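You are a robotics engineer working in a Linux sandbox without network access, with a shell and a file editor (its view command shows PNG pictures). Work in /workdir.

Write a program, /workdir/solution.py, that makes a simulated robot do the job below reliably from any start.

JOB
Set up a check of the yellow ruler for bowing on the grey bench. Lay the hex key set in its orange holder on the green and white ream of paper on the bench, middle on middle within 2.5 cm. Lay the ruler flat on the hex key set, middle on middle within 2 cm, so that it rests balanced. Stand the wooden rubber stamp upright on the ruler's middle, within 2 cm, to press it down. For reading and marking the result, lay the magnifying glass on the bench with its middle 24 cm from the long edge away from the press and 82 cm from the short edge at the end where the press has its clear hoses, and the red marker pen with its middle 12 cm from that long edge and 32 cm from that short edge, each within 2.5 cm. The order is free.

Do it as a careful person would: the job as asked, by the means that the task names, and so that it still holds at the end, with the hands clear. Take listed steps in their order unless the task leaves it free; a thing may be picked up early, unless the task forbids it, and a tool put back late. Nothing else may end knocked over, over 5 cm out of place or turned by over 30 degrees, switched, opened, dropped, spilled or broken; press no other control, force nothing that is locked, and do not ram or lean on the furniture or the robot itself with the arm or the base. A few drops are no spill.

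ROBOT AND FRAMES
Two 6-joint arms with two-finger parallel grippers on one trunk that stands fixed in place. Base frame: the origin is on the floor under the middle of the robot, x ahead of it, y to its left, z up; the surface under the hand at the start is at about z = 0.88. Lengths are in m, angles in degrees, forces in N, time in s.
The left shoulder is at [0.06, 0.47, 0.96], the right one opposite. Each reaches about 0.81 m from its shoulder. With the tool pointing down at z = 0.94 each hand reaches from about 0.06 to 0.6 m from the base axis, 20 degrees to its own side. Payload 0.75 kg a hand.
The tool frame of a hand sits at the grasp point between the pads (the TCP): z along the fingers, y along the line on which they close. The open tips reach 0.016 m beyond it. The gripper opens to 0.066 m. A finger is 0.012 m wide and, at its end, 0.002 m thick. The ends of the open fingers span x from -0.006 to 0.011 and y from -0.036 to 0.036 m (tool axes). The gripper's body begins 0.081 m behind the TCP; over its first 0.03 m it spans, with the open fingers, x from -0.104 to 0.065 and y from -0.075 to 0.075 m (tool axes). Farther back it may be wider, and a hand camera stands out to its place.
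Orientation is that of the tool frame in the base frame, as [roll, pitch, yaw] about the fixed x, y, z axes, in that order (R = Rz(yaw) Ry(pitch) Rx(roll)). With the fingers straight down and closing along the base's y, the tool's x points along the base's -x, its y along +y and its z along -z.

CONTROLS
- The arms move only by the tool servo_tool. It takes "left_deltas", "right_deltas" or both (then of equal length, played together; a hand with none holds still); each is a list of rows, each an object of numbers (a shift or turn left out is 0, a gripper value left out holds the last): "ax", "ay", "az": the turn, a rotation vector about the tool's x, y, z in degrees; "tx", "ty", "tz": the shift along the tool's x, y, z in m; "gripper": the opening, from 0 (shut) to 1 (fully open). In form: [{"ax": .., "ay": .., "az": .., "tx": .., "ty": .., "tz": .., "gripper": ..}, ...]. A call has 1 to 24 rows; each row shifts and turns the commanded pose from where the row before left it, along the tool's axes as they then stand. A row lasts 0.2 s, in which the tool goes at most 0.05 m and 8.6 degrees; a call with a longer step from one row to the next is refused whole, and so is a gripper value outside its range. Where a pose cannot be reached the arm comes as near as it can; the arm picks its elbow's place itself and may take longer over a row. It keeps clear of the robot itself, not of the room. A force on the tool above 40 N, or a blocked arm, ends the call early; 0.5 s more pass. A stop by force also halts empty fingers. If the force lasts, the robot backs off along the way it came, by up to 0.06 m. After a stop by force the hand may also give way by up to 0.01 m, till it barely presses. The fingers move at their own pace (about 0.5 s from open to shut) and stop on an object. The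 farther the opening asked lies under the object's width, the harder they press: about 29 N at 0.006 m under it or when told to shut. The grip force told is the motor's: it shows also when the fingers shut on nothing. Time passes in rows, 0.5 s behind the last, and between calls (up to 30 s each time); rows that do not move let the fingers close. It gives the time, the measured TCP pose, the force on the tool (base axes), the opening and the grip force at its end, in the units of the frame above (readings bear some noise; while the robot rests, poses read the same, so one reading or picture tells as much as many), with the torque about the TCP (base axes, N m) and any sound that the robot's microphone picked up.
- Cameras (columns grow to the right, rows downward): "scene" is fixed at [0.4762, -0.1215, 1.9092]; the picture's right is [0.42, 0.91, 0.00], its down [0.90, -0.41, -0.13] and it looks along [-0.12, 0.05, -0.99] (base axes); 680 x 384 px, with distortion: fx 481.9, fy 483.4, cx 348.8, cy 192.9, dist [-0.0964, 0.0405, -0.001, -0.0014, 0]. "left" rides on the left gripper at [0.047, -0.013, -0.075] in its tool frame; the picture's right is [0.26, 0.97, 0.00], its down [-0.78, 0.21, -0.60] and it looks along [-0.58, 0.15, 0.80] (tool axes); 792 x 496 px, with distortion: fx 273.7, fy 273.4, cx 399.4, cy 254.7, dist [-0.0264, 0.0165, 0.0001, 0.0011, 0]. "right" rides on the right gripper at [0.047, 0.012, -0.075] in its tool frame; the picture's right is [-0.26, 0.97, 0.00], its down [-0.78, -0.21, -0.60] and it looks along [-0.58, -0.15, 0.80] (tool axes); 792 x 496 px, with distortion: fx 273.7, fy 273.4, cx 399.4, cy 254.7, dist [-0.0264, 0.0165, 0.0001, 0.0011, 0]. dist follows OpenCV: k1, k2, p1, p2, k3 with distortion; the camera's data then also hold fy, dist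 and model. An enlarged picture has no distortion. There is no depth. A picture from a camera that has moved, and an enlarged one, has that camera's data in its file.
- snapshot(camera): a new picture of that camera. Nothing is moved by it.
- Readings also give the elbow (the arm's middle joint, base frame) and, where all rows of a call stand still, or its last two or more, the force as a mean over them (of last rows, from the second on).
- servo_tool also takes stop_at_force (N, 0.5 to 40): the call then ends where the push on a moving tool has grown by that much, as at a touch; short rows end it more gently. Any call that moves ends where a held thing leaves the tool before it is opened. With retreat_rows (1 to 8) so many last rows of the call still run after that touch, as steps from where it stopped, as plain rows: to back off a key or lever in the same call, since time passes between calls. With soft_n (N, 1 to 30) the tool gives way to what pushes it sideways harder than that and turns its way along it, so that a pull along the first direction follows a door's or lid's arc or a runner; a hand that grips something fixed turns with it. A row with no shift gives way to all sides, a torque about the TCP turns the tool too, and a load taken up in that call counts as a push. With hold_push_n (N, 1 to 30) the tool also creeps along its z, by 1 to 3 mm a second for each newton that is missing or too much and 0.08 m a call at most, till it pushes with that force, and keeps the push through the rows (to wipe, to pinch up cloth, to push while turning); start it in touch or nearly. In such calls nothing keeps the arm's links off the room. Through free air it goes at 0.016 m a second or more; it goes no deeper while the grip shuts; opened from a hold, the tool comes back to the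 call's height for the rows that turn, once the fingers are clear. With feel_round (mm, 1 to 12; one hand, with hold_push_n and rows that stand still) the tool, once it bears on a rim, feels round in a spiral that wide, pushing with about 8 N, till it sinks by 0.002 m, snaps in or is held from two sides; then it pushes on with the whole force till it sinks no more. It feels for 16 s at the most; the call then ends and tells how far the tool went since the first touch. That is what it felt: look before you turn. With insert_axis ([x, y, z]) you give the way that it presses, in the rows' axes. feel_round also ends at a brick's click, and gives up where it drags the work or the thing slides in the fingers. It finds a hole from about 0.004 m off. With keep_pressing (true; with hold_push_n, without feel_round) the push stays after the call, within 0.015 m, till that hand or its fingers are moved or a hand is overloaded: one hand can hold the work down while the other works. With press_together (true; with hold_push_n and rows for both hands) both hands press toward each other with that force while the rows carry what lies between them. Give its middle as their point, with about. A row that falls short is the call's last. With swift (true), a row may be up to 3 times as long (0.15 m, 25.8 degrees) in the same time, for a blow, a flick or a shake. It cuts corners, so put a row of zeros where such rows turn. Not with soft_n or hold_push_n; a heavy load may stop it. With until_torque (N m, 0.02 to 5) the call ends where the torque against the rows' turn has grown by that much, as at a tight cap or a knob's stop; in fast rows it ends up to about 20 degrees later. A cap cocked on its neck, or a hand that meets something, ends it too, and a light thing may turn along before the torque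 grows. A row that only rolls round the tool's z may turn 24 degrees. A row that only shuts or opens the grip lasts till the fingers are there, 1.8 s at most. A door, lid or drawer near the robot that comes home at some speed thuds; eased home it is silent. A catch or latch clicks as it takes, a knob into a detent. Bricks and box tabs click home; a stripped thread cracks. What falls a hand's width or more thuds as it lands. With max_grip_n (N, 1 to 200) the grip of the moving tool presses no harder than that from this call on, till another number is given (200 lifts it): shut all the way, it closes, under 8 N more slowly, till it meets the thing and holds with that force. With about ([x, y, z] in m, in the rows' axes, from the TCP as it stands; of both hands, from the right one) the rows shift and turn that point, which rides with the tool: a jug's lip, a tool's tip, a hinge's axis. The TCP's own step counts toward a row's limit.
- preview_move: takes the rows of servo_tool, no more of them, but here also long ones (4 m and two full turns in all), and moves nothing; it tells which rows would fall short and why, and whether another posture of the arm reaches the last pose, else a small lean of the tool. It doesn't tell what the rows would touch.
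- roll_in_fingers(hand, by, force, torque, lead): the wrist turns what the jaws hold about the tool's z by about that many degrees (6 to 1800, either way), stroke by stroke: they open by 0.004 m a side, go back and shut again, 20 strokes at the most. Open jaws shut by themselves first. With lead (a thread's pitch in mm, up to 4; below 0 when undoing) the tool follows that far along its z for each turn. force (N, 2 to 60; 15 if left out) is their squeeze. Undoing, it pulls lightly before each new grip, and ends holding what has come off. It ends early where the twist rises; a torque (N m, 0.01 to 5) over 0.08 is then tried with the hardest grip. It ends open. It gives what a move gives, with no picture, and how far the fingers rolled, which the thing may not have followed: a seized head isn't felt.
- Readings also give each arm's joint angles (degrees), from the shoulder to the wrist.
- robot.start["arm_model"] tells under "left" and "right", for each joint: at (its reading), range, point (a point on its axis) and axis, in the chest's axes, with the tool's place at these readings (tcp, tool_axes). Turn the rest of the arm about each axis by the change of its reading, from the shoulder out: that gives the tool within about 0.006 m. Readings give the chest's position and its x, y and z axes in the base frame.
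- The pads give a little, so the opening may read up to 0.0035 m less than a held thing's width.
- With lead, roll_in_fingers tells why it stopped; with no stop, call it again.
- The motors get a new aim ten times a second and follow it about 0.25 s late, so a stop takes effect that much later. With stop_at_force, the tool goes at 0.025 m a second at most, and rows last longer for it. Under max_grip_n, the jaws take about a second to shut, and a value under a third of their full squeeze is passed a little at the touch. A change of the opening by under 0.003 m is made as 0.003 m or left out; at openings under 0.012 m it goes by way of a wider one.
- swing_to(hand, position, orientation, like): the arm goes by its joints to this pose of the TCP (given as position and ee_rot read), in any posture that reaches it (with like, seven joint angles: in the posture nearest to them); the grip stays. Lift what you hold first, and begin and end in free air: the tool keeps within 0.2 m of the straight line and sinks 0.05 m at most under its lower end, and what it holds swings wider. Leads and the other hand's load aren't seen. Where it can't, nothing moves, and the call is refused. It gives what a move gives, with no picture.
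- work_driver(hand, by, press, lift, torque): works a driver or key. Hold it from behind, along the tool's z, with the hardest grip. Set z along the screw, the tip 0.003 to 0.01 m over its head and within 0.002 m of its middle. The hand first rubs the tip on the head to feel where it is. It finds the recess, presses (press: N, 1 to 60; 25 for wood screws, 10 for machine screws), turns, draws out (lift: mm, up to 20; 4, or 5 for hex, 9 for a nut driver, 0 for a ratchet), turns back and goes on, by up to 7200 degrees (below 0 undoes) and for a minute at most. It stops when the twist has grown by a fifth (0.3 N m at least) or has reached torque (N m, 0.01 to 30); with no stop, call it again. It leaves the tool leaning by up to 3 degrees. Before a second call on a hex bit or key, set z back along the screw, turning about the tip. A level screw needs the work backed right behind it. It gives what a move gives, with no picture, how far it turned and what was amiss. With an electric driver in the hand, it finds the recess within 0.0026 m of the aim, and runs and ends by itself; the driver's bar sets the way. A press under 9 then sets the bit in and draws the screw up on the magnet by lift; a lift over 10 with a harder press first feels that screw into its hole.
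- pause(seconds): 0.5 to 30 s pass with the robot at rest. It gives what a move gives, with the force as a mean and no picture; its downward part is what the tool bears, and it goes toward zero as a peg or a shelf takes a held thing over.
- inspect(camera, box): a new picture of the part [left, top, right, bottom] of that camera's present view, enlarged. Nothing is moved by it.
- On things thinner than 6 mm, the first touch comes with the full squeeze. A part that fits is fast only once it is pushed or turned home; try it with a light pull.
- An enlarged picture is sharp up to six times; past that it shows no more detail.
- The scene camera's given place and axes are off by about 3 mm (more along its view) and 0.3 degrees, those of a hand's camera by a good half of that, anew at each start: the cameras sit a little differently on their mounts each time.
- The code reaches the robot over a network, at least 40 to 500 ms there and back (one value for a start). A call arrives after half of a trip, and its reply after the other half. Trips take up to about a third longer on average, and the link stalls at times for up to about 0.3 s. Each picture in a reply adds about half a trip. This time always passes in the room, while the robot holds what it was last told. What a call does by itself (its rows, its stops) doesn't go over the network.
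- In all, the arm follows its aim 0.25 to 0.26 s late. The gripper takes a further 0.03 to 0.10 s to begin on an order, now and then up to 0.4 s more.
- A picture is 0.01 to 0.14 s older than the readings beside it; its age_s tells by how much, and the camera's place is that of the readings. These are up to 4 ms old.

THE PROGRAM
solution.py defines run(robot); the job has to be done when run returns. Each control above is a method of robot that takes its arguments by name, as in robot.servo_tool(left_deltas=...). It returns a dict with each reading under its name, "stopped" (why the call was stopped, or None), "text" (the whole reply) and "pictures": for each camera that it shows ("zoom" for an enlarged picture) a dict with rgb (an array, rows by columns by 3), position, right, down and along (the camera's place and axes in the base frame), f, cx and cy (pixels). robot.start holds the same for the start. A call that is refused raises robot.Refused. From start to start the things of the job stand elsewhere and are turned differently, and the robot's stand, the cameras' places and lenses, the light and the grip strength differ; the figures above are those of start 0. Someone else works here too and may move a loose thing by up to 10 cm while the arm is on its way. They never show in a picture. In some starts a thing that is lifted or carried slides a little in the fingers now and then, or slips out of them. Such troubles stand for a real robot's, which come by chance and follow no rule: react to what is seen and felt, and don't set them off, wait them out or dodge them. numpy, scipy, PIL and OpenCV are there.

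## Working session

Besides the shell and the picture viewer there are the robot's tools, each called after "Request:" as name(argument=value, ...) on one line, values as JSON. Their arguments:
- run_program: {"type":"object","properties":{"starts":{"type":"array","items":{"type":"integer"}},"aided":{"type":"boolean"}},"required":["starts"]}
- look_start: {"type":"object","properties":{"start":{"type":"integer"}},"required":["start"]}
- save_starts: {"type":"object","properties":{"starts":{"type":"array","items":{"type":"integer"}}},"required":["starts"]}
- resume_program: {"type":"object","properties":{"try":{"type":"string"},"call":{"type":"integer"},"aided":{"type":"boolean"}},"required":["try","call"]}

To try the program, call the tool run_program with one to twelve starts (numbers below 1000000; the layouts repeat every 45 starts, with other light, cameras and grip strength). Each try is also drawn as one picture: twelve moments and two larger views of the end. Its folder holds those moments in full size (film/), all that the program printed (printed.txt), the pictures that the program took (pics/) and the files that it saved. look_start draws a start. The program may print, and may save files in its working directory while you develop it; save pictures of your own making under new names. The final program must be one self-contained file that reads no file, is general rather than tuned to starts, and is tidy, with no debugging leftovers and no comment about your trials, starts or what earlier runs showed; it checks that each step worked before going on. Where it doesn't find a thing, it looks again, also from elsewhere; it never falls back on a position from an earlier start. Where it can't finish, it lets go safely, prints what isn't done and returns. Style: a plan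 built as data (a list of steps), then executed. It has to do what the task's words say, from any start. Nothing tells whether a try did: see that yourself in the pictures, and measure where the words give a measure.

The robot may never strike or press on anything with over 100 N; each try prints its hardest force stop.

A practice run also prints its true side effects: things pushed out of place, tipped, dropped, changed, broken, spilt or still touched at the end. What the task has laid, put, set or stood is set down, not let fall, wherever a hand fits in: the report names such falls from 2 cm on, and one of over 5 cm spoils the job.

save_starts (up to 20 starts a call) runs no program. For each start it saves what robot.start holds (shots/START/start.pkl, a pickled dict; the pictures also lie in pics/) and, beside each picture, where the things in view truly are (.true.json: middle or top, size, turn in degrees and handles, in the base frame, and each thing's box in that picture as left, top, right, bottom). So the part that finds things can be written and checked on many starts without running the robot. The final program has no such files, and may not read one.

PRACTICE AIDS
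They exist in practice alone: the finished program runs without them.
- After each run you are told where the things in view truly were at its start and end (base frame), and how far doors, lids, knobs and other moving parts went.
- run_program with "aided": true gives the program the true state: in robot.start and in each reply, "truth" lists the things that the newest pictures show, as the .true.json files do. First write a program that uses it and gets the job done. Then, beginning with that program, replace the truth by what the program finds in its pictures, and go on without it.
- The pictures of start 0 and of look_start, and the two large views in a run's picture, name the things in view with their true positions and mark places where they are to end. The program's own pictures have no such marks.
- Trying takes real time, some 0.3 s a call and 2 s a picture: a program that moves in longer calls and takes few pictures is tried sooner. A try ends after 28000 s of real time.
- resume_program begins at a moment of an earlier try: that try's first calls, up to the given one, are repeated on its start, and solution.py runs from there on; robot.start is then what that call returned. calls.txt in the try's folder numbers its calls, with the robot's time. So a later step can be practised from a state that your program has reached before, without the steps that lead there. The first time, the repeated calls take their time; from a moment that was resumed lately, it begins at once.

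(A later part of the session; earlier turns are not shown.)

```bash
cd /workdir && cat src/e_arm.py src/f_planner.py
```

```text
# ---------------------------------------------------------------------------------------- arms

UPPER_ARM, FOREARM, HAND, CRANK = 0.30594, 0.3, 0.1997, np.arctan2(0.06, 0.3)
JOINT_RANGE = DEG * np.array([(-170, -100, 35, -160, 14, -168), (170, 66, 165, 160, 121, 168)])
FRICTION_LAG = DEG * np.array([0.12, 0.5, 0.38, 0.08, 0.17, 0.13])
FRICTION_PER_TORQUE = DEG * np.array([0, 0.07, 0, 0, 0, 0])
SAG_PER_TORQUE = DEG * np.array([0, 0.185, 0.095, 0.8, 0.6, 0])
# Expected sizes of what sets the true tool apart from its readings: joint offsets, flex under the arm's weight,
# a twist of the hand, a shift of the shoulder, and a rest that holds only near the posture where it was seen.
ERROR_SIZES = np.r_[[2.2 * DEG] * 6, DEG * np.array([0.1, 0.5, 1.0, 1.0]), [0.003] * 3, [0.4 * DEG] * 3,
                    [0.007] * 3, [0.0025] * 3, [0.4 * DEG] * 3]


def tool_turn(yaw, lean):
    """Fingers down, then leaning forward by lean, then turned about the vertical by yaw."""
    return turn_about(2, yaw) @ turn_about(1, np.pi - lean)


def in_range(joints):
    return ((joints > JOINT_RANGE[0]) & (joints < JOINT_RANGE[1])).all(-1)


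class Kinematics:
    """One arm's geometry, and what has been learnt of its errors.  Joints are always as they are read."""

    def __init__(self, side):
        self.shoulder = np.array([0.06, 0.47 * side, 0.96])
        self.errors, self.spread = np.zeros(len(ERROR_SIZES)), np.diag(ERROR_SIZES ** 2)
        self.seen_at, self.calibrated = np.zeros(6), False

    def chain(self, joints):
        """The tool's pose as it is read, each joint's axis, and a point on each axis."""
        turn, lift, bend, roll, pitch, spin = np.moveaxis(joints, -1, 0)
        base = turn_about(2, turn)
        elbow = self.shoulder + UPPER_ARM * (base @ turn_about(1, lift + CRANK))[..., 2]
        forearm = base @ turn_about(1, lift + bend) @ turn_about(2, roll)
        wrist = elbow + FOREARM * forearm[..., 2]
        tool = forearm @ turn_about(1, pitch) @ turn_about(2, spin)
        shoulder = np.broadcast_to(self.shoulder, elbow.shape)
        axes = np.stack([base[..., 2], base[..., 1], base[..., 1], forearm[..., 2], forearm[..., 1], tool[..., 2]], -2)
        return (pose_of(wrist + HAND * tool[..., 2], tool), axes,
                np.stack([shoulder, shoulder, elbow, wrist, wrist, wrist], -2))

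    def solve(self, pose):
        """The joints at which the tool is read at this pose; the elbow comes out straight where it is too far."""
        x, y, z = np.moveaxis(pose[..., :3, 3] - HAND * pose[..., :3, 2] - self.shoulder, -1, 0)
        turn = np.arctan2(y, x)
        cosine = (x * x + y * y + z * z - UPPER_ARM ** 2 - FOREARM ** 2) / (2 * UPPER_ARM * FOREARM)
        bend = np.arccos(np.clip(cosine, -1, 1))
        lift = np.arctan2(np.hypot(x, y), z) - np.arctan2(FOREARM * np.sin(bend), UPPER_ARM + FOREARM * np.cos(bend))
        rest = turn_about(1, -lift - bend) @ turn_about(2, -turn) @ pose[..., :3, :3]
        return np.stack([turn, lift - CRANK, bend + CRANK, np.arctan2(rest[..., 1, 2], rest[..., 0, 2]),
                         np.arccos(np.clip(rest[..., 2, 2], -1, 1)), np.arctan2(rest[..., 2, 1], -rest[..., 2, 0])], -1)

    def weight_torques(self, joints):
        pose, axes, points = self.chain(joints)
        loads = [(7.8, points[..., 1:3, :].mean(-2), 2), (7.8, points[..., 2:4, :].mean(-2), 3),
                 (8.8, points[..., 3, :] + 0.08 * pose[..., :3, 2], 6)]
        return sum((axes * np.cross(centre[..., None, :] - points, -weight * UP)).sum(-1) * (np.arange(6) < carriers)
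                   for weight, centre, carriers in loads)

    def nearness(self, joints):
        return np.exp(-np.linalg.norm(joints - self.seen_at, axis=-1) / 0.6)

    def error_effects(self, joints):
        """The tool's twist for a unit of each error."""
        pose, axes, points = self.chain(joints)
        effects = np.zeros(joints.shape[:-1] + (6, len(ERROR_SIZES)))
        effects[..., :3, :6] = np.swapaxes(np.cross(axes, pose[..., None, :3, 3] - points), -1, -2)
        effects[..., 3:, :6] = np.swapaxes(axes, -1, -2)
        effects[..., 6:10] = effects[..., 1:5] * self.weight_torques(joints)[..., None, 1:5]
        effects[..., :3, 10:13] = effects[..., 3:, 13:16] = pose[..., :3, :3]
        effects[..., :3, 16:19] = np.eye(3)
        effects[..., 19:] = np.eye(6) * self.nearness(joints)[..., None, None]
        return effects

    def true_pose(self, joints):
        return twisted(self.chain(joints)[0], self.error_effects(joints) @ self.errors)

    def joints_for(self, pose, rounds=3):
        """The joints at which the tool truly is at this pose."""
        joints = self.solve(pose)
        for _ in range(rounds):
            joints = self.solve(twisted(pose, -self.error_effects(joints) @ self.errors))
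        return joints

    def expect(self, joints, eye):
        """Readies the estimate for a look from here.  Returns how the errors move a camera at that place."""
        keep = np.r_[np.ones(19), np.full(6, self.nearness(joints))]
        self.errors, self.seen_at = keep * self.errors, joints
        self.spread = np.outer(keep, keep) * self.spread + np.diag((1.02 - keep ** 2) * (keep < 1) * ERROR_SIZES ** 2)
        lever = np.eye(6)
        lever[:3, 3:] = -cross_matrix(eye - self.chain(joints)[0][:3, 3])
        return lever @ self.error_effects(joints)

    def learn(self, effects, twist, information):
        """Takes in that the camera was fitted by this twist, with this information matrix."""
        shared = self.spread @ effects.T
        prior = effects @ shared
        self.errors = self.errors + shared @ np.linalg.solve(prior, twist)
        self.spread = self.spread - shared @ information @ np.linalg.solve(np.eye(6) + prior @ information, shared.T)
        self.calibrated = True


class Arm(Kinematics):
    """Moves one arm so that its tool truly gets where it is sent."""

    def __init__(self, robot, hand):
        side = 1 if hand == "left" else -1
        super().__init__(side)
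        self.robot, self.hand = robot, hand
        self.rest_pose = pose_of((0.10, 0.28 * side, 1.12), tool_turn(-70 * DEG * side, 0))
        self.lookouts = [pose_of((x, y * side, z), tool_turn(yaw * DEG * side, lean * DEG)) for x, y, z, yaw, lean in (
            (0.33, 0.15, 1.10, -25, -10), (0.28, 0.40, 1.14, 0, -15), (0.24, 0.10, 1.12, -60, -15))]
        self.joints = self.width = self.mount = None
        self.read(robot.start)
        self.restart_from(self.chain(self.joints)[0])

    @property
    def pose(self):
        return self.true_pose(self.joints)

    def read(self, reply):
        turn = Rotation.from_euler("xyz", reply[self.hand + "_ee_rot"], degrees=True).as_matrix()
        self.joints = self.solve(pose_of(reply[self.hand + "_position"], turn))
        self.width = reply[self.hand + "_width"]

    def restart_from(self, command):
        self.command, self.way, self.trim = command, np.zeros(6), np.zeros(6)

    def run_rows(self, rows):
        """A stop makes the arm's pose the commanded one, and the arm has sagged from that when it is read."""
        for first in range(0, len(rows), 24):
            reply = self.robot.servo_tool(**{self.hand + "_deltas": rows[first:first + 24]})
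            self.read(reply)
            if reply["stopped"]:
                self.restart_from(self.chain(self.joints - 0.65 * SAG_PER_TORQUE * self.weight_torques(self.joints))[0])
                raise Trouble(f"the {self.hand} arm {reply['stopped']}")

    def follow(self, path, speed=0.03):
        """Goes along a path of joints, by at most speed metres a row, aiming ahead of friction and weight."""
        rows, last = [], self.joints
        for joints in path:
            self.way = np.where(np.abs(joints - last) > 0.03 * DEG, np.sign(joints - last), self.way)
            torques = self.weight_torques(joints)
            aim = (joints + (FRICTION_LAG + FRICTION_PER_TORQUE * np.abs(torques)) * self.way
                   - SAG_PER_TORQUE * torques + self.trim)
            start, twist = self.command, twist_between(self.command, self.chain(aim)[0])
            count = int(max(np.linalg.norm(twist[:3]) / speed, np.linalg.norm(twist[3:]) / (7 * DEG))) + 1
            for part in range(count):
                step = twist.reshape(2, 3) / count @ self.command[:3, :3]
                rows.append(dict(zip(("tx", "ty", "tz", "ax", "ay", "az"), map(float, (*step[0], *step[1] / DEG)))))
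                self.command = twisted(start, twist * (part + 1) / count)
            last = joints
        self.run_rows(rows + [{"tx": 0.0}])

    def line_to(self, pose, speed=0.012):
        start = self.pose
        twist = twist_between(start, pose)
        count = int(np.linalg.norm(twist[:3]) / speed) + 1
        self.follow(self.joints_for(twisted(start, np.linspace(0, twist, count + 1)[1:])))

    def sink_to(self, pose):
        """Goes down there in short stretches, so that it presses only lightly on anything that it meets."""
        start = self.pose
        twist = twist_between(start, pose)
        for part in np.linspace(0, twist, int(abs(twist[2]) / 0.009) + 2)[1:]:
            before = self.pose[2, 3]
            self.line_to(twisted(start, part))
            if self.pose[2, 3] > max(start[2, 3] + part[2] + 0.01, before - 0.003):
                raise Trouble(f"something is in the {self.hand} hand's way down")

    def settle_at(self, pose, within=0.0012):
        """Goes there, and corrects what the soft joints leave over."""
        joints = self.joints_for(pose)
        self.line_to(pose)
        for _ in range(4):
            twist = twist_between(self.pose, pose)
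            if np.linalg.norm(twist[:3] * (1, 1, 0.6)) < within and np.linalg.norm(twist[3:]) < 0.7 * DEG:
                break
            self.trim = np.clip(self.trim + 0.7 * (joints - self.joints), -0.8 * DEG, 0.8 * DEG)
            self.follow([joints])

    def lower_till_touch(self, pose, beyond):
        """Sinks in small steps toward the pose, and at most that far beyond it, till the readings stop following.
        Returns whether they did.  A touch that comes early needs more proof."""
        step, heights = 0.002, [self.pose[2, 3] - pose[2, 3]]
        for rise in np.arange(heights[0] - step, -beyond, -step):
            self.follow([self.joints_for(shifted(pose, rise * UP))])
            heights.append(self.pose[2, 3] - pose[2, 3])
            behind = heights[-1] - rise
            if (len(heights) > 2 and heights[-3] - heights[-1] < 0.8 * step
                    and behind > np.interp(heights[-1], (0.002, 0.007), (0.003, 0.009))):
                return True
        return False

    def push(self, start, shift):
        """Moves from that pose by the shift, aiming ahead by as much as the resistance calls for, within bounds."""
        length = np.linalg.norm(shift)
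        for aim in np.arange(0.004, length + 0.03, 0.004):
            self.follow([self.joints_for(shifted(start, shift * aim / length))])
            progress = (self.pose[:3, 3] - start[:3, 3]) @ shift / length
            if progress > length or aim - progress > 0.03:
                break

    def ease_off(self, rise=0.0):
        """Stops pressing: tells the tool to be where it is, or that much higher."""
        self.follow([self.joints_for(shifted(self.pose, rise * UP)) if rise else self.joints])

    def grip(self, opening):
        self.run_rows([{"gripper": float(np.clip(opening / FULL_OPENING, 0, 1))}, {"tx": 0.0}])

    def swing_to(self, pose):
        angles = Rotation.from_matrix(pose[:3, :3]).as_euler("xyz", degrees=True)
        self.read(self.robot.swing_to(hand=self.hand, position=pose[:3, 3].tolist(), orientation=angles.tolist()))
        self.restart_from(pose)

    def picture(self):
        """The hand camera's view, placed where it is thought to be, with the fingers as blockers."""
        view = View(self.robot.snapshot(camera=self.hand)["pictures"][self.hand])
        if self.mount is None:
            view.pose = inverse(self.chain(self.joints)[0]) @ view.pose
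            self.mount = self.measure_mount(view)
        view.pose = self.pose @ self.mount
        view.blockers = [Thing(Shape((0, 0, 0), fingers(FINGER_BULK, self.width, 0.003)), self.pose)]
        return view

    def measure_mount(self, view):
        """The camera's true pose on the hand, from how it sees the fingertips; the view is in the tool frame."""
        view.grey = np.full(3, np.percentile(view.image.mean(-1), 65))
        tips = Thing(Shape((0.1, 0, 0), fingers(FINGER_AS_SEEN[:2], self.width, tint="dark")
                           + fingers(FINGER_AS_SEEN[1:], self.width)), np.eye(4))
        share = fit_thing(view, tips, [], np.diag([0.0017] * 3 + [0] * 3) ** 2, 16)
        return inverse(tips.pose) @ view.pose if share > 0.6 else view.pose

    def bulk(self):
        """The hand and the forearm, roughly, for what they hide from the scene camera."""
        elbow, wrist = self.chain(self.joints)[2][2:4]
        box = grid((-0.05, 0.05), (-0.05, 0.05), (-0.05, 0.05))
        hand = apply(self.pose, np.vstack([1.15 * HAND_POINTS, finger_points(FULL_OPENING)]))
        return Thing(Shape((0, 0, 0), [Solid(hand), Solid(np.vstack([box + elbow, box + wrist])),
                                       Solid(np.vstack([box + elbow, box + self.shoulder]))]), np.eye(4))

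# ------------------------------------------------------------------------------------- planning

# How each thing is taken across its long side: its width there, the height of the pinch above its middle, how
# far the tips reach below the pinch, places along it, how far from the best one (the first) is still good, and
# by how many degrees the hand may be rolled about it to keep off a neighbour.
Grip = namedtuple("Grip", "width height depths places leeway rolls")
GRIPS = {
    HEX: Grip(0.036, 0.005, (0.009, 0.002), (0, -0.015, 0.015, -0.03, 0.03, -0.042, 0.042), 0.025, (0, -11, 11)),
    RULER: Grip(0.034, 0.0, (0.0015,), (0, *(0.015 * k for k in range(-9, 10) if k)), 0.035, (0,)),
    STAMP: Grip(0.031, 0.024, (0.011,), (0,), 1.0, (0,)),
    GLASS: Grip(0.018, 0.0, (0.009,), (0.008, 0.02, 0.03), 0.02, (0,)),
    MARKER: Grip(0.018, 0.0, (0.009,), (0, -0.03, 0.02, 0.035, -0.045, 0.05, -0.058, 0.06), 0.045, (0, -20, 20)),
}
HAND_POINTS = np.vstack([
    grid((-0.025, 0.025), np.linspace(-0.075, 0.075, 7), [-0.081]),
    grid((0.033, 0.062), (-0.028, 0, 0.028), (-0.06, -0.085)), grid([0.065], (-0.028, 0.028), [-0.11]),
    grid((-0.065, -0.104), (-0.03, 0, 0.03), [-0.081]), grid((-0.05, 0.05), (-0.04, 0.04), (-0.15, -0.2))])
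# A move brings a thing to its end pose, with the tool at the grasp (a pose in the thing's frame).  It carries
# the thing, or slides it with the shut fingertips.
Move = namedtuple("Move", "cost arm name grasp end slides", defaults=[False])
NO_MOVE = Move(np.inf, None, None, None, None)


def finger_points(opening):
    profile = np.array(FINGER_BULK)
    back = np.array([0, 0.008, 0.016, 0.025, 0.035, 0.045, 0.055, 0.07])
    outer, low, high = (np.interp(back, profile[:, 0], profile[:, k]) for k in (2, 3, 4))
    return np.vstack([np.c_[x, side * (opening / 2 + outer), TIP - back] for x in (low, high) for side in (-1, 1)])


def overlap(name):
    """How far the tips reach below the thing's top."""
    return SHAPES[name].size[2] / 2 - GRIPS[name].height + GRIPS[name].depths[0]


def excess(value, scale):
    return (np.maximum(value, 0) / scale) ** 2


def room(points, things):
    """For each row of points, how far they stay from the things."""
    least = np.full(points.shape[:-2], 0.04)
    for thing in things:
        least = np.minimum(least, thing.distance(points).min(-1))
    return least


def room_beside(points, levels, things):
    """The same, for just those things that rise above each row's level."""
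    least = np.full(len(points), 0.04)
    for thing in things:
        beside = thing.top() > levels + 0.002
        least[beside] = np.minimum(least[beside], room(points[beside], [thing]))
    return least


def cheapest(moves):
    """NO_MOVE if none is possible."""
    return min([NO_MOVE, *moves], key=lambda move: move.cost)


def grasps_of(name, pose=np.eye(4)):
    """Poses of the tool in the thing's frame that come from above when it lies like that, and a cost for each.
    The stamp is taken by its knob, which is the same from all sides, and a toppled key holder by its upper rail."""
    grip, thing = GRIPS[name], Thing(SHAPES[name], pose)
    turns, leans = (np.arange(0, 360, 15), 105) if name == STAMP else ((0, 180), 45)
    place, depth, turn, lean, roll = grid(grip.places, grip.depths, turns, np.arange(-leans, leans + 1, 7.5), grip.rolls).T
    turn, lean, roll = turn * DEG, lean * DEG, roll * DEG
    costs = ((place - grip.places[0]) / grip.leeway) ** 2 + 1.0 * (depth < grip.depths[0])
    depth = np.minimum(depth, thing.shape.size[2] / 2 + grip.height - (grip.width / 2 + 0.005) * np.abs(np.sin(roll)))
    slant = lean * (name != STAMP)
    corner = np.maximum(0.006 - depth / 2, 0) * np.clip(slant / (15 * DEG), -1, 1)
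    back = (depth - (0.006 - np.abs(corner)) * np.abs(np.sin(slant))) / np.cos(slant)
    pinch = np.c_[0.002 + corner, 0 * back, TIP - back]
    grasps = (pose_of(np.c_[place, 0 * place, 0 * place + grip.height], turn_about(0, roll) @ tool_turn(turn, lean))
              @ pose_of(-pinch))
    if thing.is_holder_on_its_side():
        grasps = pose_of((0, 0.007, 0), thing.shape.rests[1].T) @ grasps
    tools = pose @ grasps
    usable = ((room(apply(tools, HAND_POINTS), [thing]) > 0.004) & (tools[:, 2, 2] < -np.cos(66 * DEG))
              & (np.abs(tools[:, 2, 1]) < 0.5)
              & (apply(tools, finger_points(grip.width + 0.006))[..., 2].min(1) > thing.bottom() - 0.0015))
    return grasps[usable], costs[usable]


def is_sideways(grasps):
    """Whether the fingers close on the thing's top and bottom."""
    return np.abs(grasps[..., 2, 1]) > 0.7


def presses_on(thing, name):
    """Poses of the shut tool in the thing's frame, with the tips' lowest edge on its top."""
    spot = apply(thing.pose, np.array([(0, 0, -0.029) if name == STAMP else (GRIPS[name].places[0], 0, 0)]))
    yaw, lean = DEG * grid(np.arange(0, 360, 20), (-25, 10, 20, 35)).T
    tools = tips_at((*spot[0, :2], thing.surface(spot)[0]), tool_turn(yaw, lean), 0.002 + 0.006 * np.sign(lean))
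    return inverse(thing.pose) @ tools


def tips_at(point, turn, across=0.002):
    """The tool's poses with that place across the tips' ends (along the tool's x) at the point."""
    return pose_of(point, turn) @ pose_of(-np.stack(np.broadcast_arrays(across, 0, TIP), -1))


def finger_room(tools, opening, levels, obstacles):
    """Room beside the fingers, which work on a thing whose underside is at those levels."""
    points = apply(tools, finger_points(opening))
    return room_beside(points, np.maximum(levels, points[..., 2].min(-1) - 0.004), obstacles)


def borne(tools, levels, obstacles):
    """Whether the support at those levels reaches under the fingertips, so that touching it can be felt."""
    tips = apply(tools, TIP * UP[None])
    tips[:, 0, 2] = levels - 0.002
    return (levels < BENCH_Z + 0.003) | (room(tips, obstacles) < 0.014)


def hand_room(arm, tools, joints, obstacles):
    """Room round the hand's body and the forearm."""
    elbow, wrist = np.moveaxis(arm.chain(joints)[2][..., 2:4, :], -2, 0)
    forearm = np.moveaxis(np.linspace(elbow, wrist, 7), 0, -2) - 0.04 * UP
    points = np.concatenate([apply(tools, HAND_POINTS), forearm], -2)
    return np.minimum(room(points, obstacles), points[..., 2].min(-1) - BENCH_Z)


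def hold_costs(arm, name, grasps, poses, obstacles, laying=False, shut=False):
    """How awkward each grasp (rows) is with the thing at each pose (columns); infinite where it won't do.
    A large table is worked out in parts, which spares memory."""
    if len(grasps) > 1 and len(grasps) * len(poses) > 2000:
        return np.vstack([hold_costs(arm, name, part, poses, obstacles, laying, shut)
                          for part in np.array_split(grasps, 2)])
    tools = poses[None] @ grasps[:, None]
    costs = np.full(tools.shape[:2], np.inf)
    wrists = tools[..., :3, 3] - HAND * tools[..., :3, 2]
    near = (np.linalg.norm(wrists - arm.shoulder, axis=-1) < UPPER_ARM + FOREARM + 0.02) & (tools[..., 2, 2] < -0.4)
    near[near] = (np.abs(arm.solve(tools[near]) - JOINT_RANGE.mean(0)) < np.ptp(JOINT_RANGE, axis=0) / 2 + 0.3).all(-1)
    if not near.any():
        return costs
    rises = (0, 0.015 + (0 if shut else overlap(name)))
    joints, above = (arm.joints_for(shifted(tools[near], rise * UP), 1) for rise in rises)
    reached = in_range(joints) & in_range(above)
    near[near], joints, above = reached, joints[reached], above[reached]
    tools, levels = tools[near], np.broadcast_to(apply(poses, SHAPES[name].corners)[..., 2].min(-1), near.shape)[near]
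    beside = finger_room(tools, 0 if shut else GRIPS[name].width, levels, obstacles)
    body = hand_room(arm, tools, joints, obstacles)
    lean = np.arctan2(-tools[:, 2, 0], -tools[:, 2, 2])
    cost = (excess(56 * DEG - above[:, 2], 12 * DEG) + excess(30 * DEG - joints[:, 4], 15 * DEG)
            + 0.5 * (joints[:, 3] / (70 * DEG)) ** 2 + 0.5 * (joints[:, 5] / (120 * DEG)) ** 2
            + 0.3 * (lean / (45 * DEG)) ** 2 + excess(-lean, 55 * DEG) + 1.5 * (np.abs(tools[:, 2, 1]) > 0.1)
            + excess(0.02 - beside, 0.007) + excess(0.025 - body, 0.012))
    usable = (beside > 0.004) & (body > 0.005) & (borne(tools, levels, obstacles) | (not laying))
    costs[near] = np.where(usable, cost, np.inf)
    return costs


def lying_costs(name, poses, obstacles):
    """How tight it is for the thing at each pose."""
    points = apply(poses, SHAPES[name].skin)
    least = room_beside(points, points[..., 2].min(-1), obstacles)
    return np.where(least > 0.003, excess(0.016 - least, 0.007), np.inf)


def best_move(name, takings, ends, end_costs, obstacles):
    """The best move to any of the ends, and the least cost for each.  takings lists arms with their grasps
    and what each costs to take."""
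    moves, least, usable = [], np.full(len(ends), np.inf), np.isfinite(end_costs)
    for arm, grasps, taking in takings:
        rows = np.argsort(taking)[:min(150 + 15000 // len(ends), np.isfinite(taking).sum())]
        if len(rows) and usable.any():
            costs = (taking[rows, None] + end_costs[usable]
                     + hold_costs(arm, name, grasps[rows], ends[usable], obstacles, laying=True))
            row, column = np.unravel_index(costs.argmin(), costs.shape)
            moves.append(Move(costs.min(), arm, name, grasps[rows[row]], ends[usable][column]))
            least[usable] = np.minimum(least[usable], costs.min(0))
    return cheapest(moves), least


def onward_costs(arms, name, starts, obstacles, ends=None, end_costs=None):
    """For each start (all in one rest), the cost of taking the thing and, if ends are given, of laying it at one."""
    grasps, grasp_costs = grasps_of(name, starts[0])
    best = np.full(len(starts), np.inf)
    for arm in arms:
        costs, rows = grasp_costs, np.arange(len(grasps))
        if ends is not None:
            usable = np.isfinite(end_costs)
            laying = hold_costs(arm, name, grasps, ends[usable], obstacles, laying=True) + end_costs[usable]
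            costs = grasp_costs + laying.min(1, initial=np.inf)
            rows = np.argsort(costs)[:min(24, np.isfinite(costs).sum())]
        taking = costs[rows, None] + hold_costs(arm, name, grasps[rows], starts, obstacles)
        best = np.minimum(best, taking.min(0, initial=np.inf))
    return best


def route(arm, goal, load, obstacles, floor):
    """Joints along a low way to the goal, or to above it where it is tight there.  The hand and its load
    (points in the tool frame) pass over the floor and over everything by a margin."""
    start, end = arm.joints, arm.joints_for(goal)
    count = int(max(apart(arm.pose, goal) / 0.015, np.abs(end - start).max() / (4 * DEG))) + 3
    points = np.vstack([load, HAND_POINTS])
    poses = arm.true_pose(np.linspace(start, end, count))
    poses[:, 2, 3] = np.linspace(arm.pose[2, 3], goal[2, 3], count)
    for _ in range(120):
        spots = apply(poses, points)
        tight = np.minimum(room(spots, obstacles), spots[..., 2].min(-1) - floor) < 0.021
        far = arm.joints_for(poses, 1)[:, 2] < JOINT_RANGE[0, 2] - 2 * DEG
        if not (tight | far).any():
            break
        tight, far = (np.convolve(flags, np.ones(5))[2:-2] > 0 for flags in (tight, far))
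        poses[tight, 2, 3] += 0.004
        poses[far, :2, 3] += 0.005 * (arm.shoulder - poses[far, :3, 3] + HAND * poses[far, :3, 2])[:, :2]
    rise = twist_between(arm.pose, poses[0])
    rising = twisted(arm.pose, np.linspace(0, rise, int(rise[2] / 0.01) + 2))[1:-1]
    path = arm.joints_for(np.array([*rising, *poses]))
    if tight.any() or np.abs(np.diff(path, axis=0)).max() > 45 * DEG:
        raise Trouble(f"there is no free way for the {arm.hand} hand")
    return path
```

```bash
cd /workdir && cat src/c_vision.py src/d_scene.py
```

```text
# -------------------------------------------------------------------------------------- vision

def ramp(value, low, high):
    return np.clip((value - low) / (high - low), 0, 1)


# How well a colour fits a tint, from log(red / green), log(green / blue) and log(brightness),
# all taken against the bench's grey.
TINTS = {
    "yellow": lambda a, b, l: ramp(b, 0.2, 0.5) * ramp(a, -0.2, -0.08) * ramp(a / np.maximum(b, 0.1), 0.55, 0.35),
    "orange": lambda a, b, l: ramp(a, 0.08, 0.28) * ramp(b, 0.02, 0.14) * ramp(a / np.maximum(b, 0.1), 0.45, 0.7),
    "wood": lambda a, b, l: (ramp(a + b, 0.18, 0.48) * ramp(b, 0.06, 0.16) * ramp(a / np.maximum(b, 0.1), 0.25, 0.45)
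                             * ramp(a / np.maximum(b, 0.1), 1.5, 1.05)),
    "red": lambda a, b, l: ramp(a, 0.2, 0.6) * ramp(b / np.maximum(a, 0.1), 0.55, 0.3),
    "green": lambda a, b, l: ramp(b - a, 0.14, 0.34) * ramp(a, -0.02, -0.1),
    "blue": lambda a, b, l: ramp(-a - b, 0.1, 0.24) * ramp(l, -0.3, -0.1),
    "white": lambda a, b, l: ramp(l, 0.1, 0.3) * ramp(np.abs(a) + np.abs(b), 0.28, 0.16),
    "dark": lambda a, b, l: ramp(l, -0.45, -0.85) * ramp(np.abs(a) + np.abs(b), 0.45, 0.25),
}
# Mixes of red, green and blue, one of which falls sharply at a tint's border.
CONTRASTS = {"yellow": [(0.5, 0.5, -1)], "orange": [(1, -0.4, -0.6)], "wood": [(1, 0, -1), (0, -0.5, 0)],
             "red": [(1, -0.5, -0.5)], "green": [(-0.7, 0.6, -0.5)], "blue": [(-0.6, 0.1, 1)],
             "white": [(0.3, 0.4, 0.3)], "dark": [(-0.3, -0.4, -0.3)]}
# The colourless tints are also known by a step in log(brightness) against what lies just outside.
LIGHT_STEPS = {"white": 0.08, "dark": -0.22}


class View:
    """A picture with its camera.  blockers are things that may hide others in it."""

    def __init__(self, picture, blockers=()):
        self.image = picture["rgb"].astype(np.float32)
        self.focal = np.array([picture["f"], picture.get("fy", picture["f"])])
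        self.centre = np.array([picture["cx"], picture["cy"]])
        self.lens = np.asarray(picture.get("dist", np.zeros(5)), float)
        axes = np.c_[picture["right"], picture["down"], picture["along"]]
        self.pose = pose_of(picture["position"], Rotation.from_matrix(axes).as_matrix())
        self.size = np.array(self.image.shape[1::-1])
        self.blockers, self.grey = list(blockers), np.full(3, 160.0)

    @property
    def eye(self):
        return self.pose[:3, 3]

    def project(self, points):
        """Pixels of the points, and whether they lie in the picture."""
        local = (points - self.eye) @ self.pose[:3, :3]
        x, y = (local[..., k] / np.maximum(local[..., 2], 1e-4) for k in (0, 1))
        k1, k2, p1, p2 = self.lens[:4]
        r2 = x * x + y * y
        gain = 1 + k1 * r2 + k2 * r2 * r2
        pixels = self.centre + self.focal * np.stack([x * gain + 2 * p1 * x * y + p2 * (r2 + 2 * x * x),
                                                      y * gain + 2 * p2 * x * y + p1 * (r2 + 2 * y * y)], -1)
        inside = (local[..., 2] > 0.01) & (r2 < 3) & ((pixels > 1) & (pixels < self.size - 2)).all(-1)
        return pixels, inside

    def at_height(self, pose, height):
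        """The pose moved along its line of sight to that height."""
        ray = pose[:3, 3] - self.eye
        return shifted(pose, ray * (height - pose[2, 3]) / ray[2])

    def colours(self, pixels):
        """Colours at a 2-d array of pixels."""
        pixels = np.clip(pixels, -9, 9999).astype(np.float32)
        return cv2.remap(self.image, pixels[..., 0], pixels[..., 1], cv2.INTER_LINEAR, borderMode=cv2.BORDER_REPLICATE)

    def shows(self, points, things=()):
        """Pixels of the points, and whether nothing known keeps them from being seen."""
        pixels, seen = self.project(points)
        for thing in (*self.blockers, *things):
            seen[seen] = thing.entry(self.eye, points[seen]) > 0.999
        return pixels, seen

    def balance(self, on_bench, things):
        """Takes the bench's grey from the colourless pixels that should show the bare bench."""
        pixels = grid(np.linspace(0.02, 0.98, 56), np.linspace(0.02, 0.98, 36)) * self.size
        rays = np.c_[(pixels - self.centre) / self.focal, np.ones(len(pixels))] @ self.pose[:3, :3].T
        points = self.eye + rays * (BENCH_Z - self.eye[2]) / np.minimum(rays[:, 2:], -0.01)
        pixels, seen = self.shows(points[on_bench(points) & (rays[:, 2] < -0.2)], things)
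        if seen.sum() >= 20:
            colours = self.colours(pixels[seen][None])[0]
            colours = colours[(np.ptp(np.log(colours + 6), axis=1) < 0.25) & (colours.mean(1) > 60)]
            if len(colours) >= 10:
                level = np.log(colours.mean(1))
                self.grey = np.median(colours[np.abs(level - np.sort(level)[int(0.4 * len(level))]) < 0.12], 0)

    def tones(self, colours):
        logs = np.log((colours + 6) / (self.grey + 6))
        return logs[..., 0] - logs[..., 1], logs[..., 1] - logs[..., 2], logs.mean(-1)

    def tones_at(self, points):
        """Tones at a 2-d array of points, and whether those can be seen."""
        pixels, seen = self.shows(points)
        return np.array(self.tones(self.colours(pixels))), seen


def outline_points(view, thing, part, others, spacing):
    """Visible points on the part's outline, their pixels, and the outward direction in the picture.
    An edge gets the fewer points the more it is seen end-on."""
    rotation = thing.pose[:3, :3]
    eye = (view.eye - thing.pose[:3, 3]) @ rotation
    start, end, outward = part.outline(eye)
    lengths, distances = np.linalg.norm(end - start, axis=1), np.linalg.norm((start - eye, end - eye), axis=2).min(0)
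    aslant = np.linalg.norm(np.cross(end - start, start - eye), axis=1) / (lengths * distances)
    counts = np.maximum(1, lengths * np.minimum(1.5 * aslant, 1) // spacing).astype(int) * (aslant > 0.15)
    edge = np.repeat(np.arange(len(counts)), counts)
    share = (np.arange(len(edge)) - (np.cumsum(counts) - counts)[edge] + 0.5) / counts[edge]
    points = apply(thing.pose, start[edge] + share[:, None] * (end - start)[edge])
    along, outward = (end - start)[edge] @ rotation.T, outward[edge] @ rotation.T
    normal = np.cross(along, points - view.eye)
    normal *= (np.sign((normal * outward).sum(1)) / np.linalg.norm(normal, axis=1))[:, None]
    pixels, seen = view.shows(points + 0.0008 * normal, others)
    if isinstance(part, Solid):
        seen[seen] = np.isinf(thing.entry(view.eye, (points + 0.0008 * normal)[seen], but=part))
    points, along = points[seen], along[seen] / np.linalg.norm(along[seen], axis=1)[:, None]
    pixels = view.project(points)[0]
    tangent = view.project(points + 1e-4 * along)[0] - pixels
    across = tangent[:, ::-1] * (1, -1) / np.maximum(np.linalg.norm(tangent, axis=1), 1e-9)[:, None]
    across *= np.sign(((view.project(points + 1e-4 * normal[seen])[0] - pixels) * across).sum(1))[:, None]
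    return points, pixels, across


def border_offsets(view, tint, pixels, across, reach):
    """How many pixels farther out the tint's border truly lies (nan where there is none)."""
    steps = np.arange(-reach - 4, reach + 5)
    colours = view.colours(pixels[:, None] + steps[:, None] * across[:, None])
    redness, yellowness, light = view.tones(colours)
    fit = TINTS[tint](redness, yellowness, light)
    inner = np.maximum(fit[:, 1:-7], np.maximum(fit[:, 2:-6], fit[:, 3:-5]))
    outer = np.minimum(fit[:, 5:-3], np.minimum(fit[:, 6:-2], fit[:, 7:-1]))
    border = (inner > 0.5) & (inner - outer > 0.45)
    if tint in LIGHT_STEPS:
        step = light[:, 2:-6] - light[:, 6:-2]
        border |= ((step / LIGHT_STEPS[tint] > 1)
                   & (TINTS[tint](redness[:, 2:-6], yellowness[:, 2:-6], light[:, 2:-6] + step) > 0.5))
    value = colours / view.grey @ np.array(CONTRASTS[tint], np.float32).T
    fall = (value[:, :-2] - value[:, 2:]).max(-1)
    before, slope, after = fall[:, 2:-4], fall[:, 3:-3], fall[:, 4:-2]
    border &= (slope >= before) & (slope >= after) & (slope > 0.02)
    score = border * np.sqrt(np.abs(slope)) / (1 + (1.5 * steps[4:-4] / reach) ** 2)
    rows, best = np.arange(len(pixels)), score.argmax(1)
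    before, slope, after = before[rows, best], slope[rows, best], after[rows, best]
    offsets = best - reach + 0.5 * (after - before) / np.maximum(2 * slope - before - after, 1e-6)
    found = pixels + offsets[:, None] * across
    return np.where(border[rows, best] & ((found > 2) & (found < view.size - 3)).all(1), offsets, np.nan)


def match_outline(view, thing, others, reach):
    """Points on the thing's outline, their offsets in pixels, and the offsets' gradients in space."""
    spacing = np.clip(np.linalg.norm(thing.shape.size) / 60, 0.002, 0.005)
    found = [(np.zeros((0, 3)), np.zeros(0), np.zeros((0, 3)))]
    for part in thing.shape.seen:
        points, pixels, across = outline_points(view, thing, part, others, spacing)
        if len(points):
            gradient = np.stack([((view.project(points + 1e-4 * axis)[0] - pixels) * across).sum(1) / 1e-4
                                 for axis in np.eye(3)], 1)
            found.append((points, border_offsets(view, part.tint, pixels, across, reach), gradient))
    return [np.concatenate(column) for column in zip(*found)]


def fit_twist(matches, pivot, spread, moved, reach):
    """The twist about the pivot that best explains the matches, given its prior covariance (spread)
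    and the twist already made.  Returns it with its information matrix."""
    points, offsets, gradient = (column[np.isfinite(matches[1])] for column in matches)
    rows = np.c_[gradient, np.cross(points - pivot, gradient)]
    noise = np.hypot(0.7, 0.0005 * np.linalg.norm(gradient, axis=1))
    twist = np.zeros(6)
    for width in np.geomspace(max(reach / 2, 1.5), max(reach / 8, 1.0), 5):
        weight = 0.1 / noise ** 2 / (1 + ((offsets - rows @ twist) / np.maximum(width, 1.5 * noise)) ** 2) ** 2
        information = rows.T @ (weight[:, None] * rows)
        pull = rows.T @ (weight * (offsets + rows @ moved))
        twist = spread @ np.linalg.solve(np.eye(6) + information @ spread, pull) - moved
    return twist, information


def agreement(view, thing, others):
    """The share of the thing's outline that shows where it should, with extra weight on its ends or sides,
    whichever are worse.  None if too little of it is in view."""
    points, offsets, gradient = match_outline(view, thing, others, 8)
    if len(points) < 15:
        return None
    scale = np.linalg.norm(gradient, axis=1)
    agree = np.abs(np.nan_to_num(offsets, nan=99)) < 3 * np.hypot(0.7, 0.0005 * scale)
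    facing = (gradient @ thing.pose[:3, :2] / scale[:, None]).T ** 2
    return (agree.mean() + min([agree.mean()] + [row @ agree / row.sum() for row in facing if row.sum() > 3])) / 2


def faces_the_other_way(view, holder):
    """Whether the view shows the key holder's plain orange back where its keys should be, or the reverse."""
    side = np.sign((view.eye - holder.pose[:3, 3]) @ holder.pose[:3, 2])
    spots = grid(np.linspace(-0.02, 0.02, 9), np.linspace(-0.008, 0.008, 5), [side * holder.shape.size[2] / 2])
    tones, seen = view.tones_at(apply(holder.pose, spots)[None])
    return seen.sum() > 10 and ((TINTS["orange"](*tones)[seen] > 0.5).mean() > 0.8) == (side > 0)


def narrowing(reach):
    return [max(4, int(reach * 0.6 ** k)) for k in range(int(np.log(max(reach, 5) / 4) / 0.5) + 3)]


def fit_thing(view, thing, others, spread, reach):
    """Moves the thing onto its outline in the view, searching so many pixels far.  Returns the agreement."""
    moved = np.zeros(6)
    for width in narrowing(reach):
        twist, _ = fit_twist(match_outline(view, thing, others, width), thing.pose[:3, 3], spread, moved, width)
        thing.pose, moved = twisted(thing.pose, twist), moved + twist
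    return agreement(view, thing, others) or 0.0


def fit_camera(view, things, spread, reach):
    """Moves the view's camera, and the blockers that ride with it, till the things lie on their outlines.
    Returns the information matrix of its pose and the share of the outlines that were found."""
    moved = np.zeros(6)
    for width in narrowing(reach):
        found = [match_outline(view, thing, [other for other in things if other is not thing], width)
                 for thing in things]
        points, offsets, gradient = [np.concatenate(column) for column in zip(*found)]
        twist, information = fit_twist((points, offsets, -gradient), view.eye, spread, moved, width)
        change = twisted(view.pose, twist) @ inverse(view.pose)
        view.pose, moved = change @ view.pose, moved + twist
        view.blockers = [Thing(blocker.shape, change @ blocker.pose) for blocker in view.blockers]
    return information, np.isfinite(offsets).sum() / max(len(offsets), 40)

# --------------------------------------------------------------------------------------- scene

CELL = 0.0025
MAP_X, MAP_Y = np.arange(0.05, 1.0, CELL), np.arange(-0.95, 0.9, CELL)
MAP = grid(MAP_X, MAP_Y, [BENCH_Z]).reshape(len(MAP_X), len(MAP_Y), 3)
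SEARCH_BOUNDS = np.array([(-1, 0, -0.2), (0, 1, 0.9)])
CLUTTER_HEIGHT = 0.032
POOR_MATCH, FAIR_MATCH, GOOD_MATCH = 0.38, 0.56, 0.82
RESTS_ON = {RULER: (REAM, HEX), STAMP: (REAM, RULER)}
LOOSE_SPREAD = np.diag([0.005, 0.005, 0.008, 0.1, 0.1, 0.05]) ** 2


def resting_spread(shift, turn):
    """Covariance of a thing that may have slid and turned on its support."""
    return np.diag([shift, shift, 0, 0, 0, turn]) ** 2


def first_line(across, along, change):
    """Slope and offset of the first straight ridge in the change (a row for each place across)."""
    peaks = (change > np.maximum(0.04, 0.12 * change.max(0))) & (change == cv2.dilate(change, np.ones((9, 1))))
    slope, offset = grid(np.arange(-0.025, 0.025, 0.0005), across).T[..., None]
    misses = across[peaks.argmax(0)] - slope * (along - along.mean()) - offset
    best = (np.exp(-(misses / 0.0015) ** 2) - 0.7 * (misses < -0.003)).sum(1).argmax()
    line = np.r_[slope[best], offset[best] - slope[best] * along.mean()]
    for width in (0.002, 0.001, 0.001):
        rows = (change * (np.abs(across[:, None] - np.polyval(line, along)) < 0.004)).argmax(0)
        weights = peaks[rows, np.arange(len(along))] * np.where(change.max(0) < 0.6, 1, 0.2) + 0.01
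        line = np.polyfit(along, across[rows], 1, w=weights / (1 + ((across[rows] - np.polyval(line, along)) / width) ** 2))
    return line


def find_edge(view, things, outward, places, span, lighter):
    """The first line beyond the things and their shadows, going outward over the places, at which the bench's grey
    gives way to another grey (with lighter: to a clearly lighter one) along most of the span.  Returns its outward
    normal's angle and its distance, or None."""
    along = np.arange(*span, 0.004)

    def steps(angle, across, half):
        points = (grid(across, along, [BENCH_Z]) @ turn_about(2, angle).T).reshape(len(across), len(along), 3)
        tones, inside = view.tones_at(points)
< truncated lines 264-270 >
...]).max(0) < 0.2)
        return across[half:-half], np.linalg.norm(outer - inner, axis=0) * grey, inside[:-2 * half] & inside[2 * half:]

    lines = []
    for angle in outward + DEG * np.arange(-6, 6.1, 0.5):
        across, change, shown = steps(angle, np.arange(*places, CELL), 2)
        lines += [(np.percentile(row[seen], 40), np.minimum(row[seen], 0.15).sum(), angle, place)
                  for row, seen, place in zip(change, shown, across) if seen.sum() > 25]
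    lines = np.array([line[1:] for line in lines if line[0] > (0.08 if lighter else 0.045)])
    if not len(lines):
        return None
    halfway = lines[:, 2] + (outward - lines[:, 1]) * np.mean(span)
    lines = lines[halfway < halfway.min() + 0.025]
    _, angle, distance = lines[lines[:, 0].argmax()]
    across, change, shown = steps(angle, distance + np.arange(-0.02, 0.014, 0.0005), 4)
    usable = shown.all(0) & (change.max(0) > 0.045)
    if usable.sum() < 15:
        return None
    slope, distance = first_line(across, along[usable], change[:, usable])
    return angle - np.arctan(slope), distance


def templates(shape, rest, yaw):
    """Per tint, a map of the thing from above: plus just inside its outline, minus just outside."""
    half = int(np.linalg.norm(shape.size) / 2 / CELL) + 6
    masks = {}
    for part in shape.seen:
        cells = (part.corners @ (turn_about(2, yaw) @ rest).T)[:, 1::-1] / CELL + half
        cells = (cells * 16).round().astype(np.int32)
        mask = masks.setdefault(part.tint, np.zeros((2 * half + 1, 2 * half + 1), np.uint8))
        cv2.fillPoly(mask, [cv2.convexHull(cells)], 1, shift=4)
    maps = {}
    for tint, mask in masks.items():
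        inner = mask - cv2.erode(mask, np.ones((5, 5)))
        outer = cv2.dilate(mask, np.ones((9, 9))) - cv2.dilate(mask, np.ones((3, 3)))
        maps[tint] = (inner / inner.sum() - outer / outer.sum()).astype(np.float32) / len(masks)
    return maps


class Scene:
    """What is known of the bench and of what lies on it."""

    def __init__(self, robot):
        self.robot = robot
        self.things, self.cards, self.clutter = {}, [], []
        self.unsure = set()
        self.view = self.camera = self.long_edge = self.edges = None

    def look(self, blockers=()):
        self.take_view(View(self.robot.snapshot(camera="scene")["pictures"]["scene"], blockers), "scene")

    def take_view(self, view, camera):
        view.balance(self.on_bench, self.others())
        self.view, self.camera = view, camera

    def on_bench(self, points):
        """Whether the points are well inside the bench's edges; till those are known, whether they lie ahead."""
        if self.edges is None:
            return (np.abs(points[..., :2] - (0.6, -0.15)) < (0.25, 0.5)).all(-1)
        return ((self.from_edges(points) > 0.01) & (self.from_edges(points) < (0.66, 1.5))).all(-1)

    def zoom(self, points):
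        """An enlarged view round those points, with the colours taken over from the whole view."""
        if self.camera != "scene":
            return self.view
        pixels = self.view.project(points)[0]
        margin = 0.05 * self.view.focal[0] / (self.view.eye[2] - BENCH_Z)
        low = np.clip(pixels.min(0) - margin, 0, self.view.size - 40)
        high = np.clip(pixels.max(0) + margin, low + 40, self.view.size)
        reply = self.robot.inspect(camera="scene", box=[int(v) for v in (*low, *high)])
        view = View(reply["pictures"]["zoom"], self.view.blockers)
        (near, shown), (far, also) = view.project(MAP[::2, ::2]), self.view.project(MAP[::2, ::2])
        ratios = (view.colours(near) + 1)[shown & also] / (self.view.colours(far) + 1)[shown & also]
        view.grey = self.view.grey * (np.median(ratios, 0) if len(ratios) else 1)
        return view

    def measure_bench(self):
        """The robot stands at the long edge away from the press, whose hoses are at the left end."""
        if self.edges is not None:
            return
        view, things = self.view, list(self.things.values())
        near = self.long_edge = self.long_edge or find_edge(view, things, np.pi, (-0.45, -0.1), (-0.4, 0.9), False)
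        left = near and find_edge(view, things, near[0] - np.pi / 2, (0.25, 0.9), (near[1] - 0.6, near[1] - 0.02), True)
        if left and abs(near[0] - left[0] - np.pi / 2) < 2.5 * DEG:
            self.edges = np.array([(np.cos(angle), np.sin(angle), distance) for angle, distance in (near, left)])
            view.balance(self.on_bench, self.others())
        elif left:
            self.long_edge = None

    def from_edges(self, points):
        """Distances from the long and from the short edge; till those are known, from the bounds of the search."""
        edges = SEARCH_BOUNDS if self.edges is None else self.edges
        return edges[:, 2] - points[..., :2] @ edges[:, :2].T

    def bench_place(self, from_long, from_short):
        return np.linalg.solve(self.edges[:, :2], self.edges[:, 2] - (from_long, from_short))

    def others(self, name=None):
        return [thing for key, thing in self.things.items() if key != name] + self.clutter

    def support_under(self, name, place):
        """Heights that the thing could rest at there, the likeliest first."""
        heights = [thing.top() for key, thing in self.things.items() if key in RESTS_ON.get(name, (REAM,))
                   and key != name and thing.distance(np.array([[*place[:2], thing.pose[2, 3]]]))[0] < 0.012]
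        return sorted(heights, reverse=True) or [BENCH_Z]

    def guesses(self, name, rest):
        """Rough poses in that rest at which the thing's colours show in the whole view, the best first."""
        shape = SHAPES[name]
        tones, inside = self.view.tones_at(MAP)
        on_bench = inside & (self.from_edges(MAP) > (-0.12 if name == RULER else -0.05, -0.05)).all(-1)
        fits = {part.tint: (TINTS[part.tint](*tones) * on_bench).astype(np.float32) for part in shape.seen}
        best, best_yaw = np.full(MAP.shape[:2], -1.0), np.zeros(MAP.shape[:2])
        for yaw in DEG * np.arange(0, 180 if name in (RULER, HEX) else 360, 4 if name == RULER else 10):
            score = sum(cv2.filter2D(fits[tint], -1, kernel, borderType=cv2.BORDER_CONSTANT)
                        for tint, kernel in templates(shape, rest, yaw).items())
            best_yaw[score > best], best = yaw, np.maximum(best, score)
        best[(self.from_edges(MAP) < -0.01).any(-1) | (self.from_edges(MAP)[..., 0] > 0.6)] = -1
        for _ in range(3):
            cell = np.unravel_index(best.argmax(), best.shape)
            if best[cell] < 0.12:
                return
            seen = pose_of(MAP[cell])
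            supports = {self.support_under(name, self.view.at_height(seen, BENCH_Z + rise)[:3, 3])[0]
                        for rise in (0, 0.06, 0.1)}
            for support in sorted(supports, reverse=True):
                middle = shape.lying_at(0, 0, 0, support, rest)[2, 3]
                x, y = self.view.at_height(seen, middle + (name == REAM) * shape.size[2] / 2)[:2, 3]
                yield shape.lying_at(x, y, best_yaw[cell], support, rest)
            best[np.linalg.norm(MAP - MAP[cell], axis=-1) < 0.05] = -1

    def tipped(self, name, pose):
        """The thing as it would rest on the others, somewhere along the line of sight through that pose.
        None if it would lie level."""
        above = set(self.lying_on(name) if name in self.things else ()) - set(RESTS_ON.get(name, ()))
        supports = [thing for key, thing in self.things.items() if key not in (name, *above)] + self.clutter
        for _ in range(3):
            thing = Thing(SHAPES[name], settled(SHAPES[name], pose, supports))
            if np.ptp(ground(thing.underside(), supports)) < 0.005:
                return None
            pose = self.view.at_height(pose_of(pose[:3, 3], thing.pose[:3, :3]), thing.pose[2, 3])
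        return None if thing.is_level() else Thing(SHAPES[name], pose)

    def is_possible(self, name, thing):
        """Whether something bears the thing there, it doesn't reach into another, and it hasn't got under one."""
        borne = np.isclose(self.support_under(name, thing.pose[:3, 3]), thing.bottom(), atol=0.005).any()
        above = self.lying_on(name) if name in self.things and name not in self.unsure else []
        skin = apply(thing.pose, thing.shape.skin)
        return ((borne or not thing.is_level()) and all(other.distance(skin).min() > -0.02 for other in self.clutter)
                and all(other.distance(skin).min() > -0.005
                        and (key in above or name in RESTS_ON.get(key, (REAM,)) or not other.lies_on(thing))
                        for key, other in self.things.items() if key != name and key not in self.unsure))

    def refine(self, name, pose):
        """Fits the thing in an enlarged view, lying level or tipped over an edge.  Level is likelier, unless that
        puts it under a stray thing.  Returns the share of its outline that agrees, and the thing."""
        shape, others = SHAPES[name], self.others(name)
        view = self.zoom(apply(pose, shape.corners))
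        reach = int((0.025 if name == RULER else 0.012) * view.focal[0] / (view.eye[2] - BENCH_Z))
        if not Thing(shape, pose).is_level():
            pose = shape.levelled(pose, self.support_under(name, pose[:3, 3])[0])
        fits = []
        for slide, turn in ([(0, turn) for turn in (0, 45, 90, 135)] if name == STAMP and pose[2, 2] > 0.9
                            else [(slide, 0) for slide in (0, 0.012, -0.012)]):
            if not fits or max(share for share, _ in fits) < 0.92:
                thing = Thing(shape, twisted(pose, np.r_[slide * pose[:2, 0], 0, 0, 0, turn * DEG]))
                fits.append((fit_thing(view, thing, others, resting_spread(0.02, 0.3), reach), thing))
        level = max(fits, key=lambda pair: pair[0])[1]
        thing = name != REAM and self.tipped(name, self.view.at_height(level.pose, max(level.pose[2, 3], BENCH_Z + 0.04)))
        for _ in range(2):
            if thing:
                fit_thing(view, thing, others, resting_spread(0.02, 0.3), reach)
                thing = self.tipped(name, thing.pose)
        if thing:
            buried = any(other.lies_on(level) for key, other in self.things.items()
                         if key != name and name not in RESTS_ON.get(key, ()))
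            fits.append((fit_thing(view, thing, others, LOOSE_SPREAD / 4, reach // 2) + (0.03 if buried else -0.03), thing))
        return max([(0.0, None)] + [(share, thing) for share, thing in fits if self.is_possible(name, thing) and
                                    apart(self.view.at_height(thing.pose, pose[2, 3]), pose) < 0.035],
                   key=lambda pair: pair[0])

    def confirm(self, name):
        """Looks for the thing where it was last, and forgets it if it isn't there.  Returns how well it shows."""
        if name not in self.things:
            return 0.0
        thing = self.things[name]
        if agreement(self.view, thing, self.others(name)) is None:
            share = float(name not in self.unsure)
        else:
            share, self.things[name] = self.refine(name, thing.pose)
        if share < (FAIR_MATCH if name in self.unsure else POOR_MATCH):
            del self.things[name]
        self.unsure.discard(name)
        return share

    def search(self, name, best=0.0):
        """Looks all over the view for a clearly better match than that.  Returns the best one's share."""
        poses = (pose for rest in SHAPES[name].rests for pose in self.guesses(name, rest))
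        while best < GOOD_MATCH and (pose := next(poses, None)) is not None:
            share, thing = self.refine(name, pose)
            if (share > max(best + 0.05, FAIR_MATCH)
                    and self.view.shows(apply(thing.pose, thing.shape.skin), self.others(name))[1].mean() > 0.35):
                best, self.things[name] = share, thing
        return best

    def update(self, names):
        """Brings those things up to date.  Where one hides or bears another, it takes a second round."""
        for _ in range(2):
            shares = [self.confirm(name) for name in names]
            names = [name for name, share in zip(names, shares) if self.search(name, share) < GOOD_MATCH]

    def has_moved(self, name):
        """Whether the view should show the thing where it was, but doesn't, even when enlarged."""
        thing = self.things[name]
        share = agreement(self.view, thing, self.others(name))
        if share is None or share > 0.6:
            return False
        share, found = self.refine(name, thing.pose)
        return share < 0.4 or apart(found.pose, thing.pose) > 0.008

    def lying_on(self, name):
        return [key for key, thing in self.things.items() if key not in (name, REAM) and thing.lies_on(self.things[name])]

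    def patches(self, view, tint, least_area):
        """The corners of the patches of that tint on the bench, apart from the things of the job."""
        tones, inside = view.tones_at(MAP)
        hidden = np.zeros(inside.shape, np.uint8)
        for thing in self.things.values():
            hidden[::2, ::2] |= thing.entry(view.eye, MAP[::2, ::2].reshape(-1, 3)).reshape(hidden[::2, ::2].shape) < 1
        mask = (TINTS[tint](*tones) > 0.5) & inside & self.on_bench(MAP) & (cv2.dilate(hidden, np.ones((7, 7))) == 0)
        for border in cv2.findContours(mask.astype(np.uint8), cv2.RETR_EXTERNAL, cv2.CHAIN_APPROX_SIMPLE)[0]:
            hull = cv2.approxPolyDP(cv2.convexHull(border), 1.5, True)[:, 0]
            if cv2.contourArea(hull) * CELL ** 2 > least_area:
                yield MAP[hull[:, 1], hull[:, 0], :2]

    def find_clutter(self, view):
        """Dark things that aren't of the job, such as the tray, are in the way."""
        for corners in self.patches(view, "dark", 0.002):
            prism = np.vstack([np.c_[corners, np.full(len(corners), z)] for z in (-CLUTTER_HEIGHT, CLUTTER_HEIGHT)])
            self.clutter.append(Thing(Shape((0, 0, 0), [Solid(prism)]), pose_of(BENCH_Z * UP)))

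    def find_cards(self):
        """The sides of the cards on the bench serve as landmarks for the hand cameras."""
        for tint in ("blue", "yellow"):
            for corners in self.patches(self.view, tint, 0.005):
                self.add_card(tint, corners)

    def add_card(self, tint, corners):
        (x, y), size, yaw = cv2.minAreaRect(corners.astype(np.float32))
        half, pose = np.array(size) / 2, pose_of((x, y, BENCH_Z), turn_about(2, yaw * DEG))
        signs = np.array([(-1, -1), (1, -1), (1, 1), (-1, 1), (-1, -1)])
        view = self.zoom(apply(pose, np.c_[signs * half, np.zeros(5)]))
        for first, second in zip(signs, signs[1:]):
            side = Thing(Shape((*size, 0), [], [Patch(np.array([first, second]) * half, 0.0005, tint)]), pose)
            if fit_thing(view, side, self.others(), resting_spread(0.005, 0.03), 12) > 0.8:
                self.cards.append(side)
```

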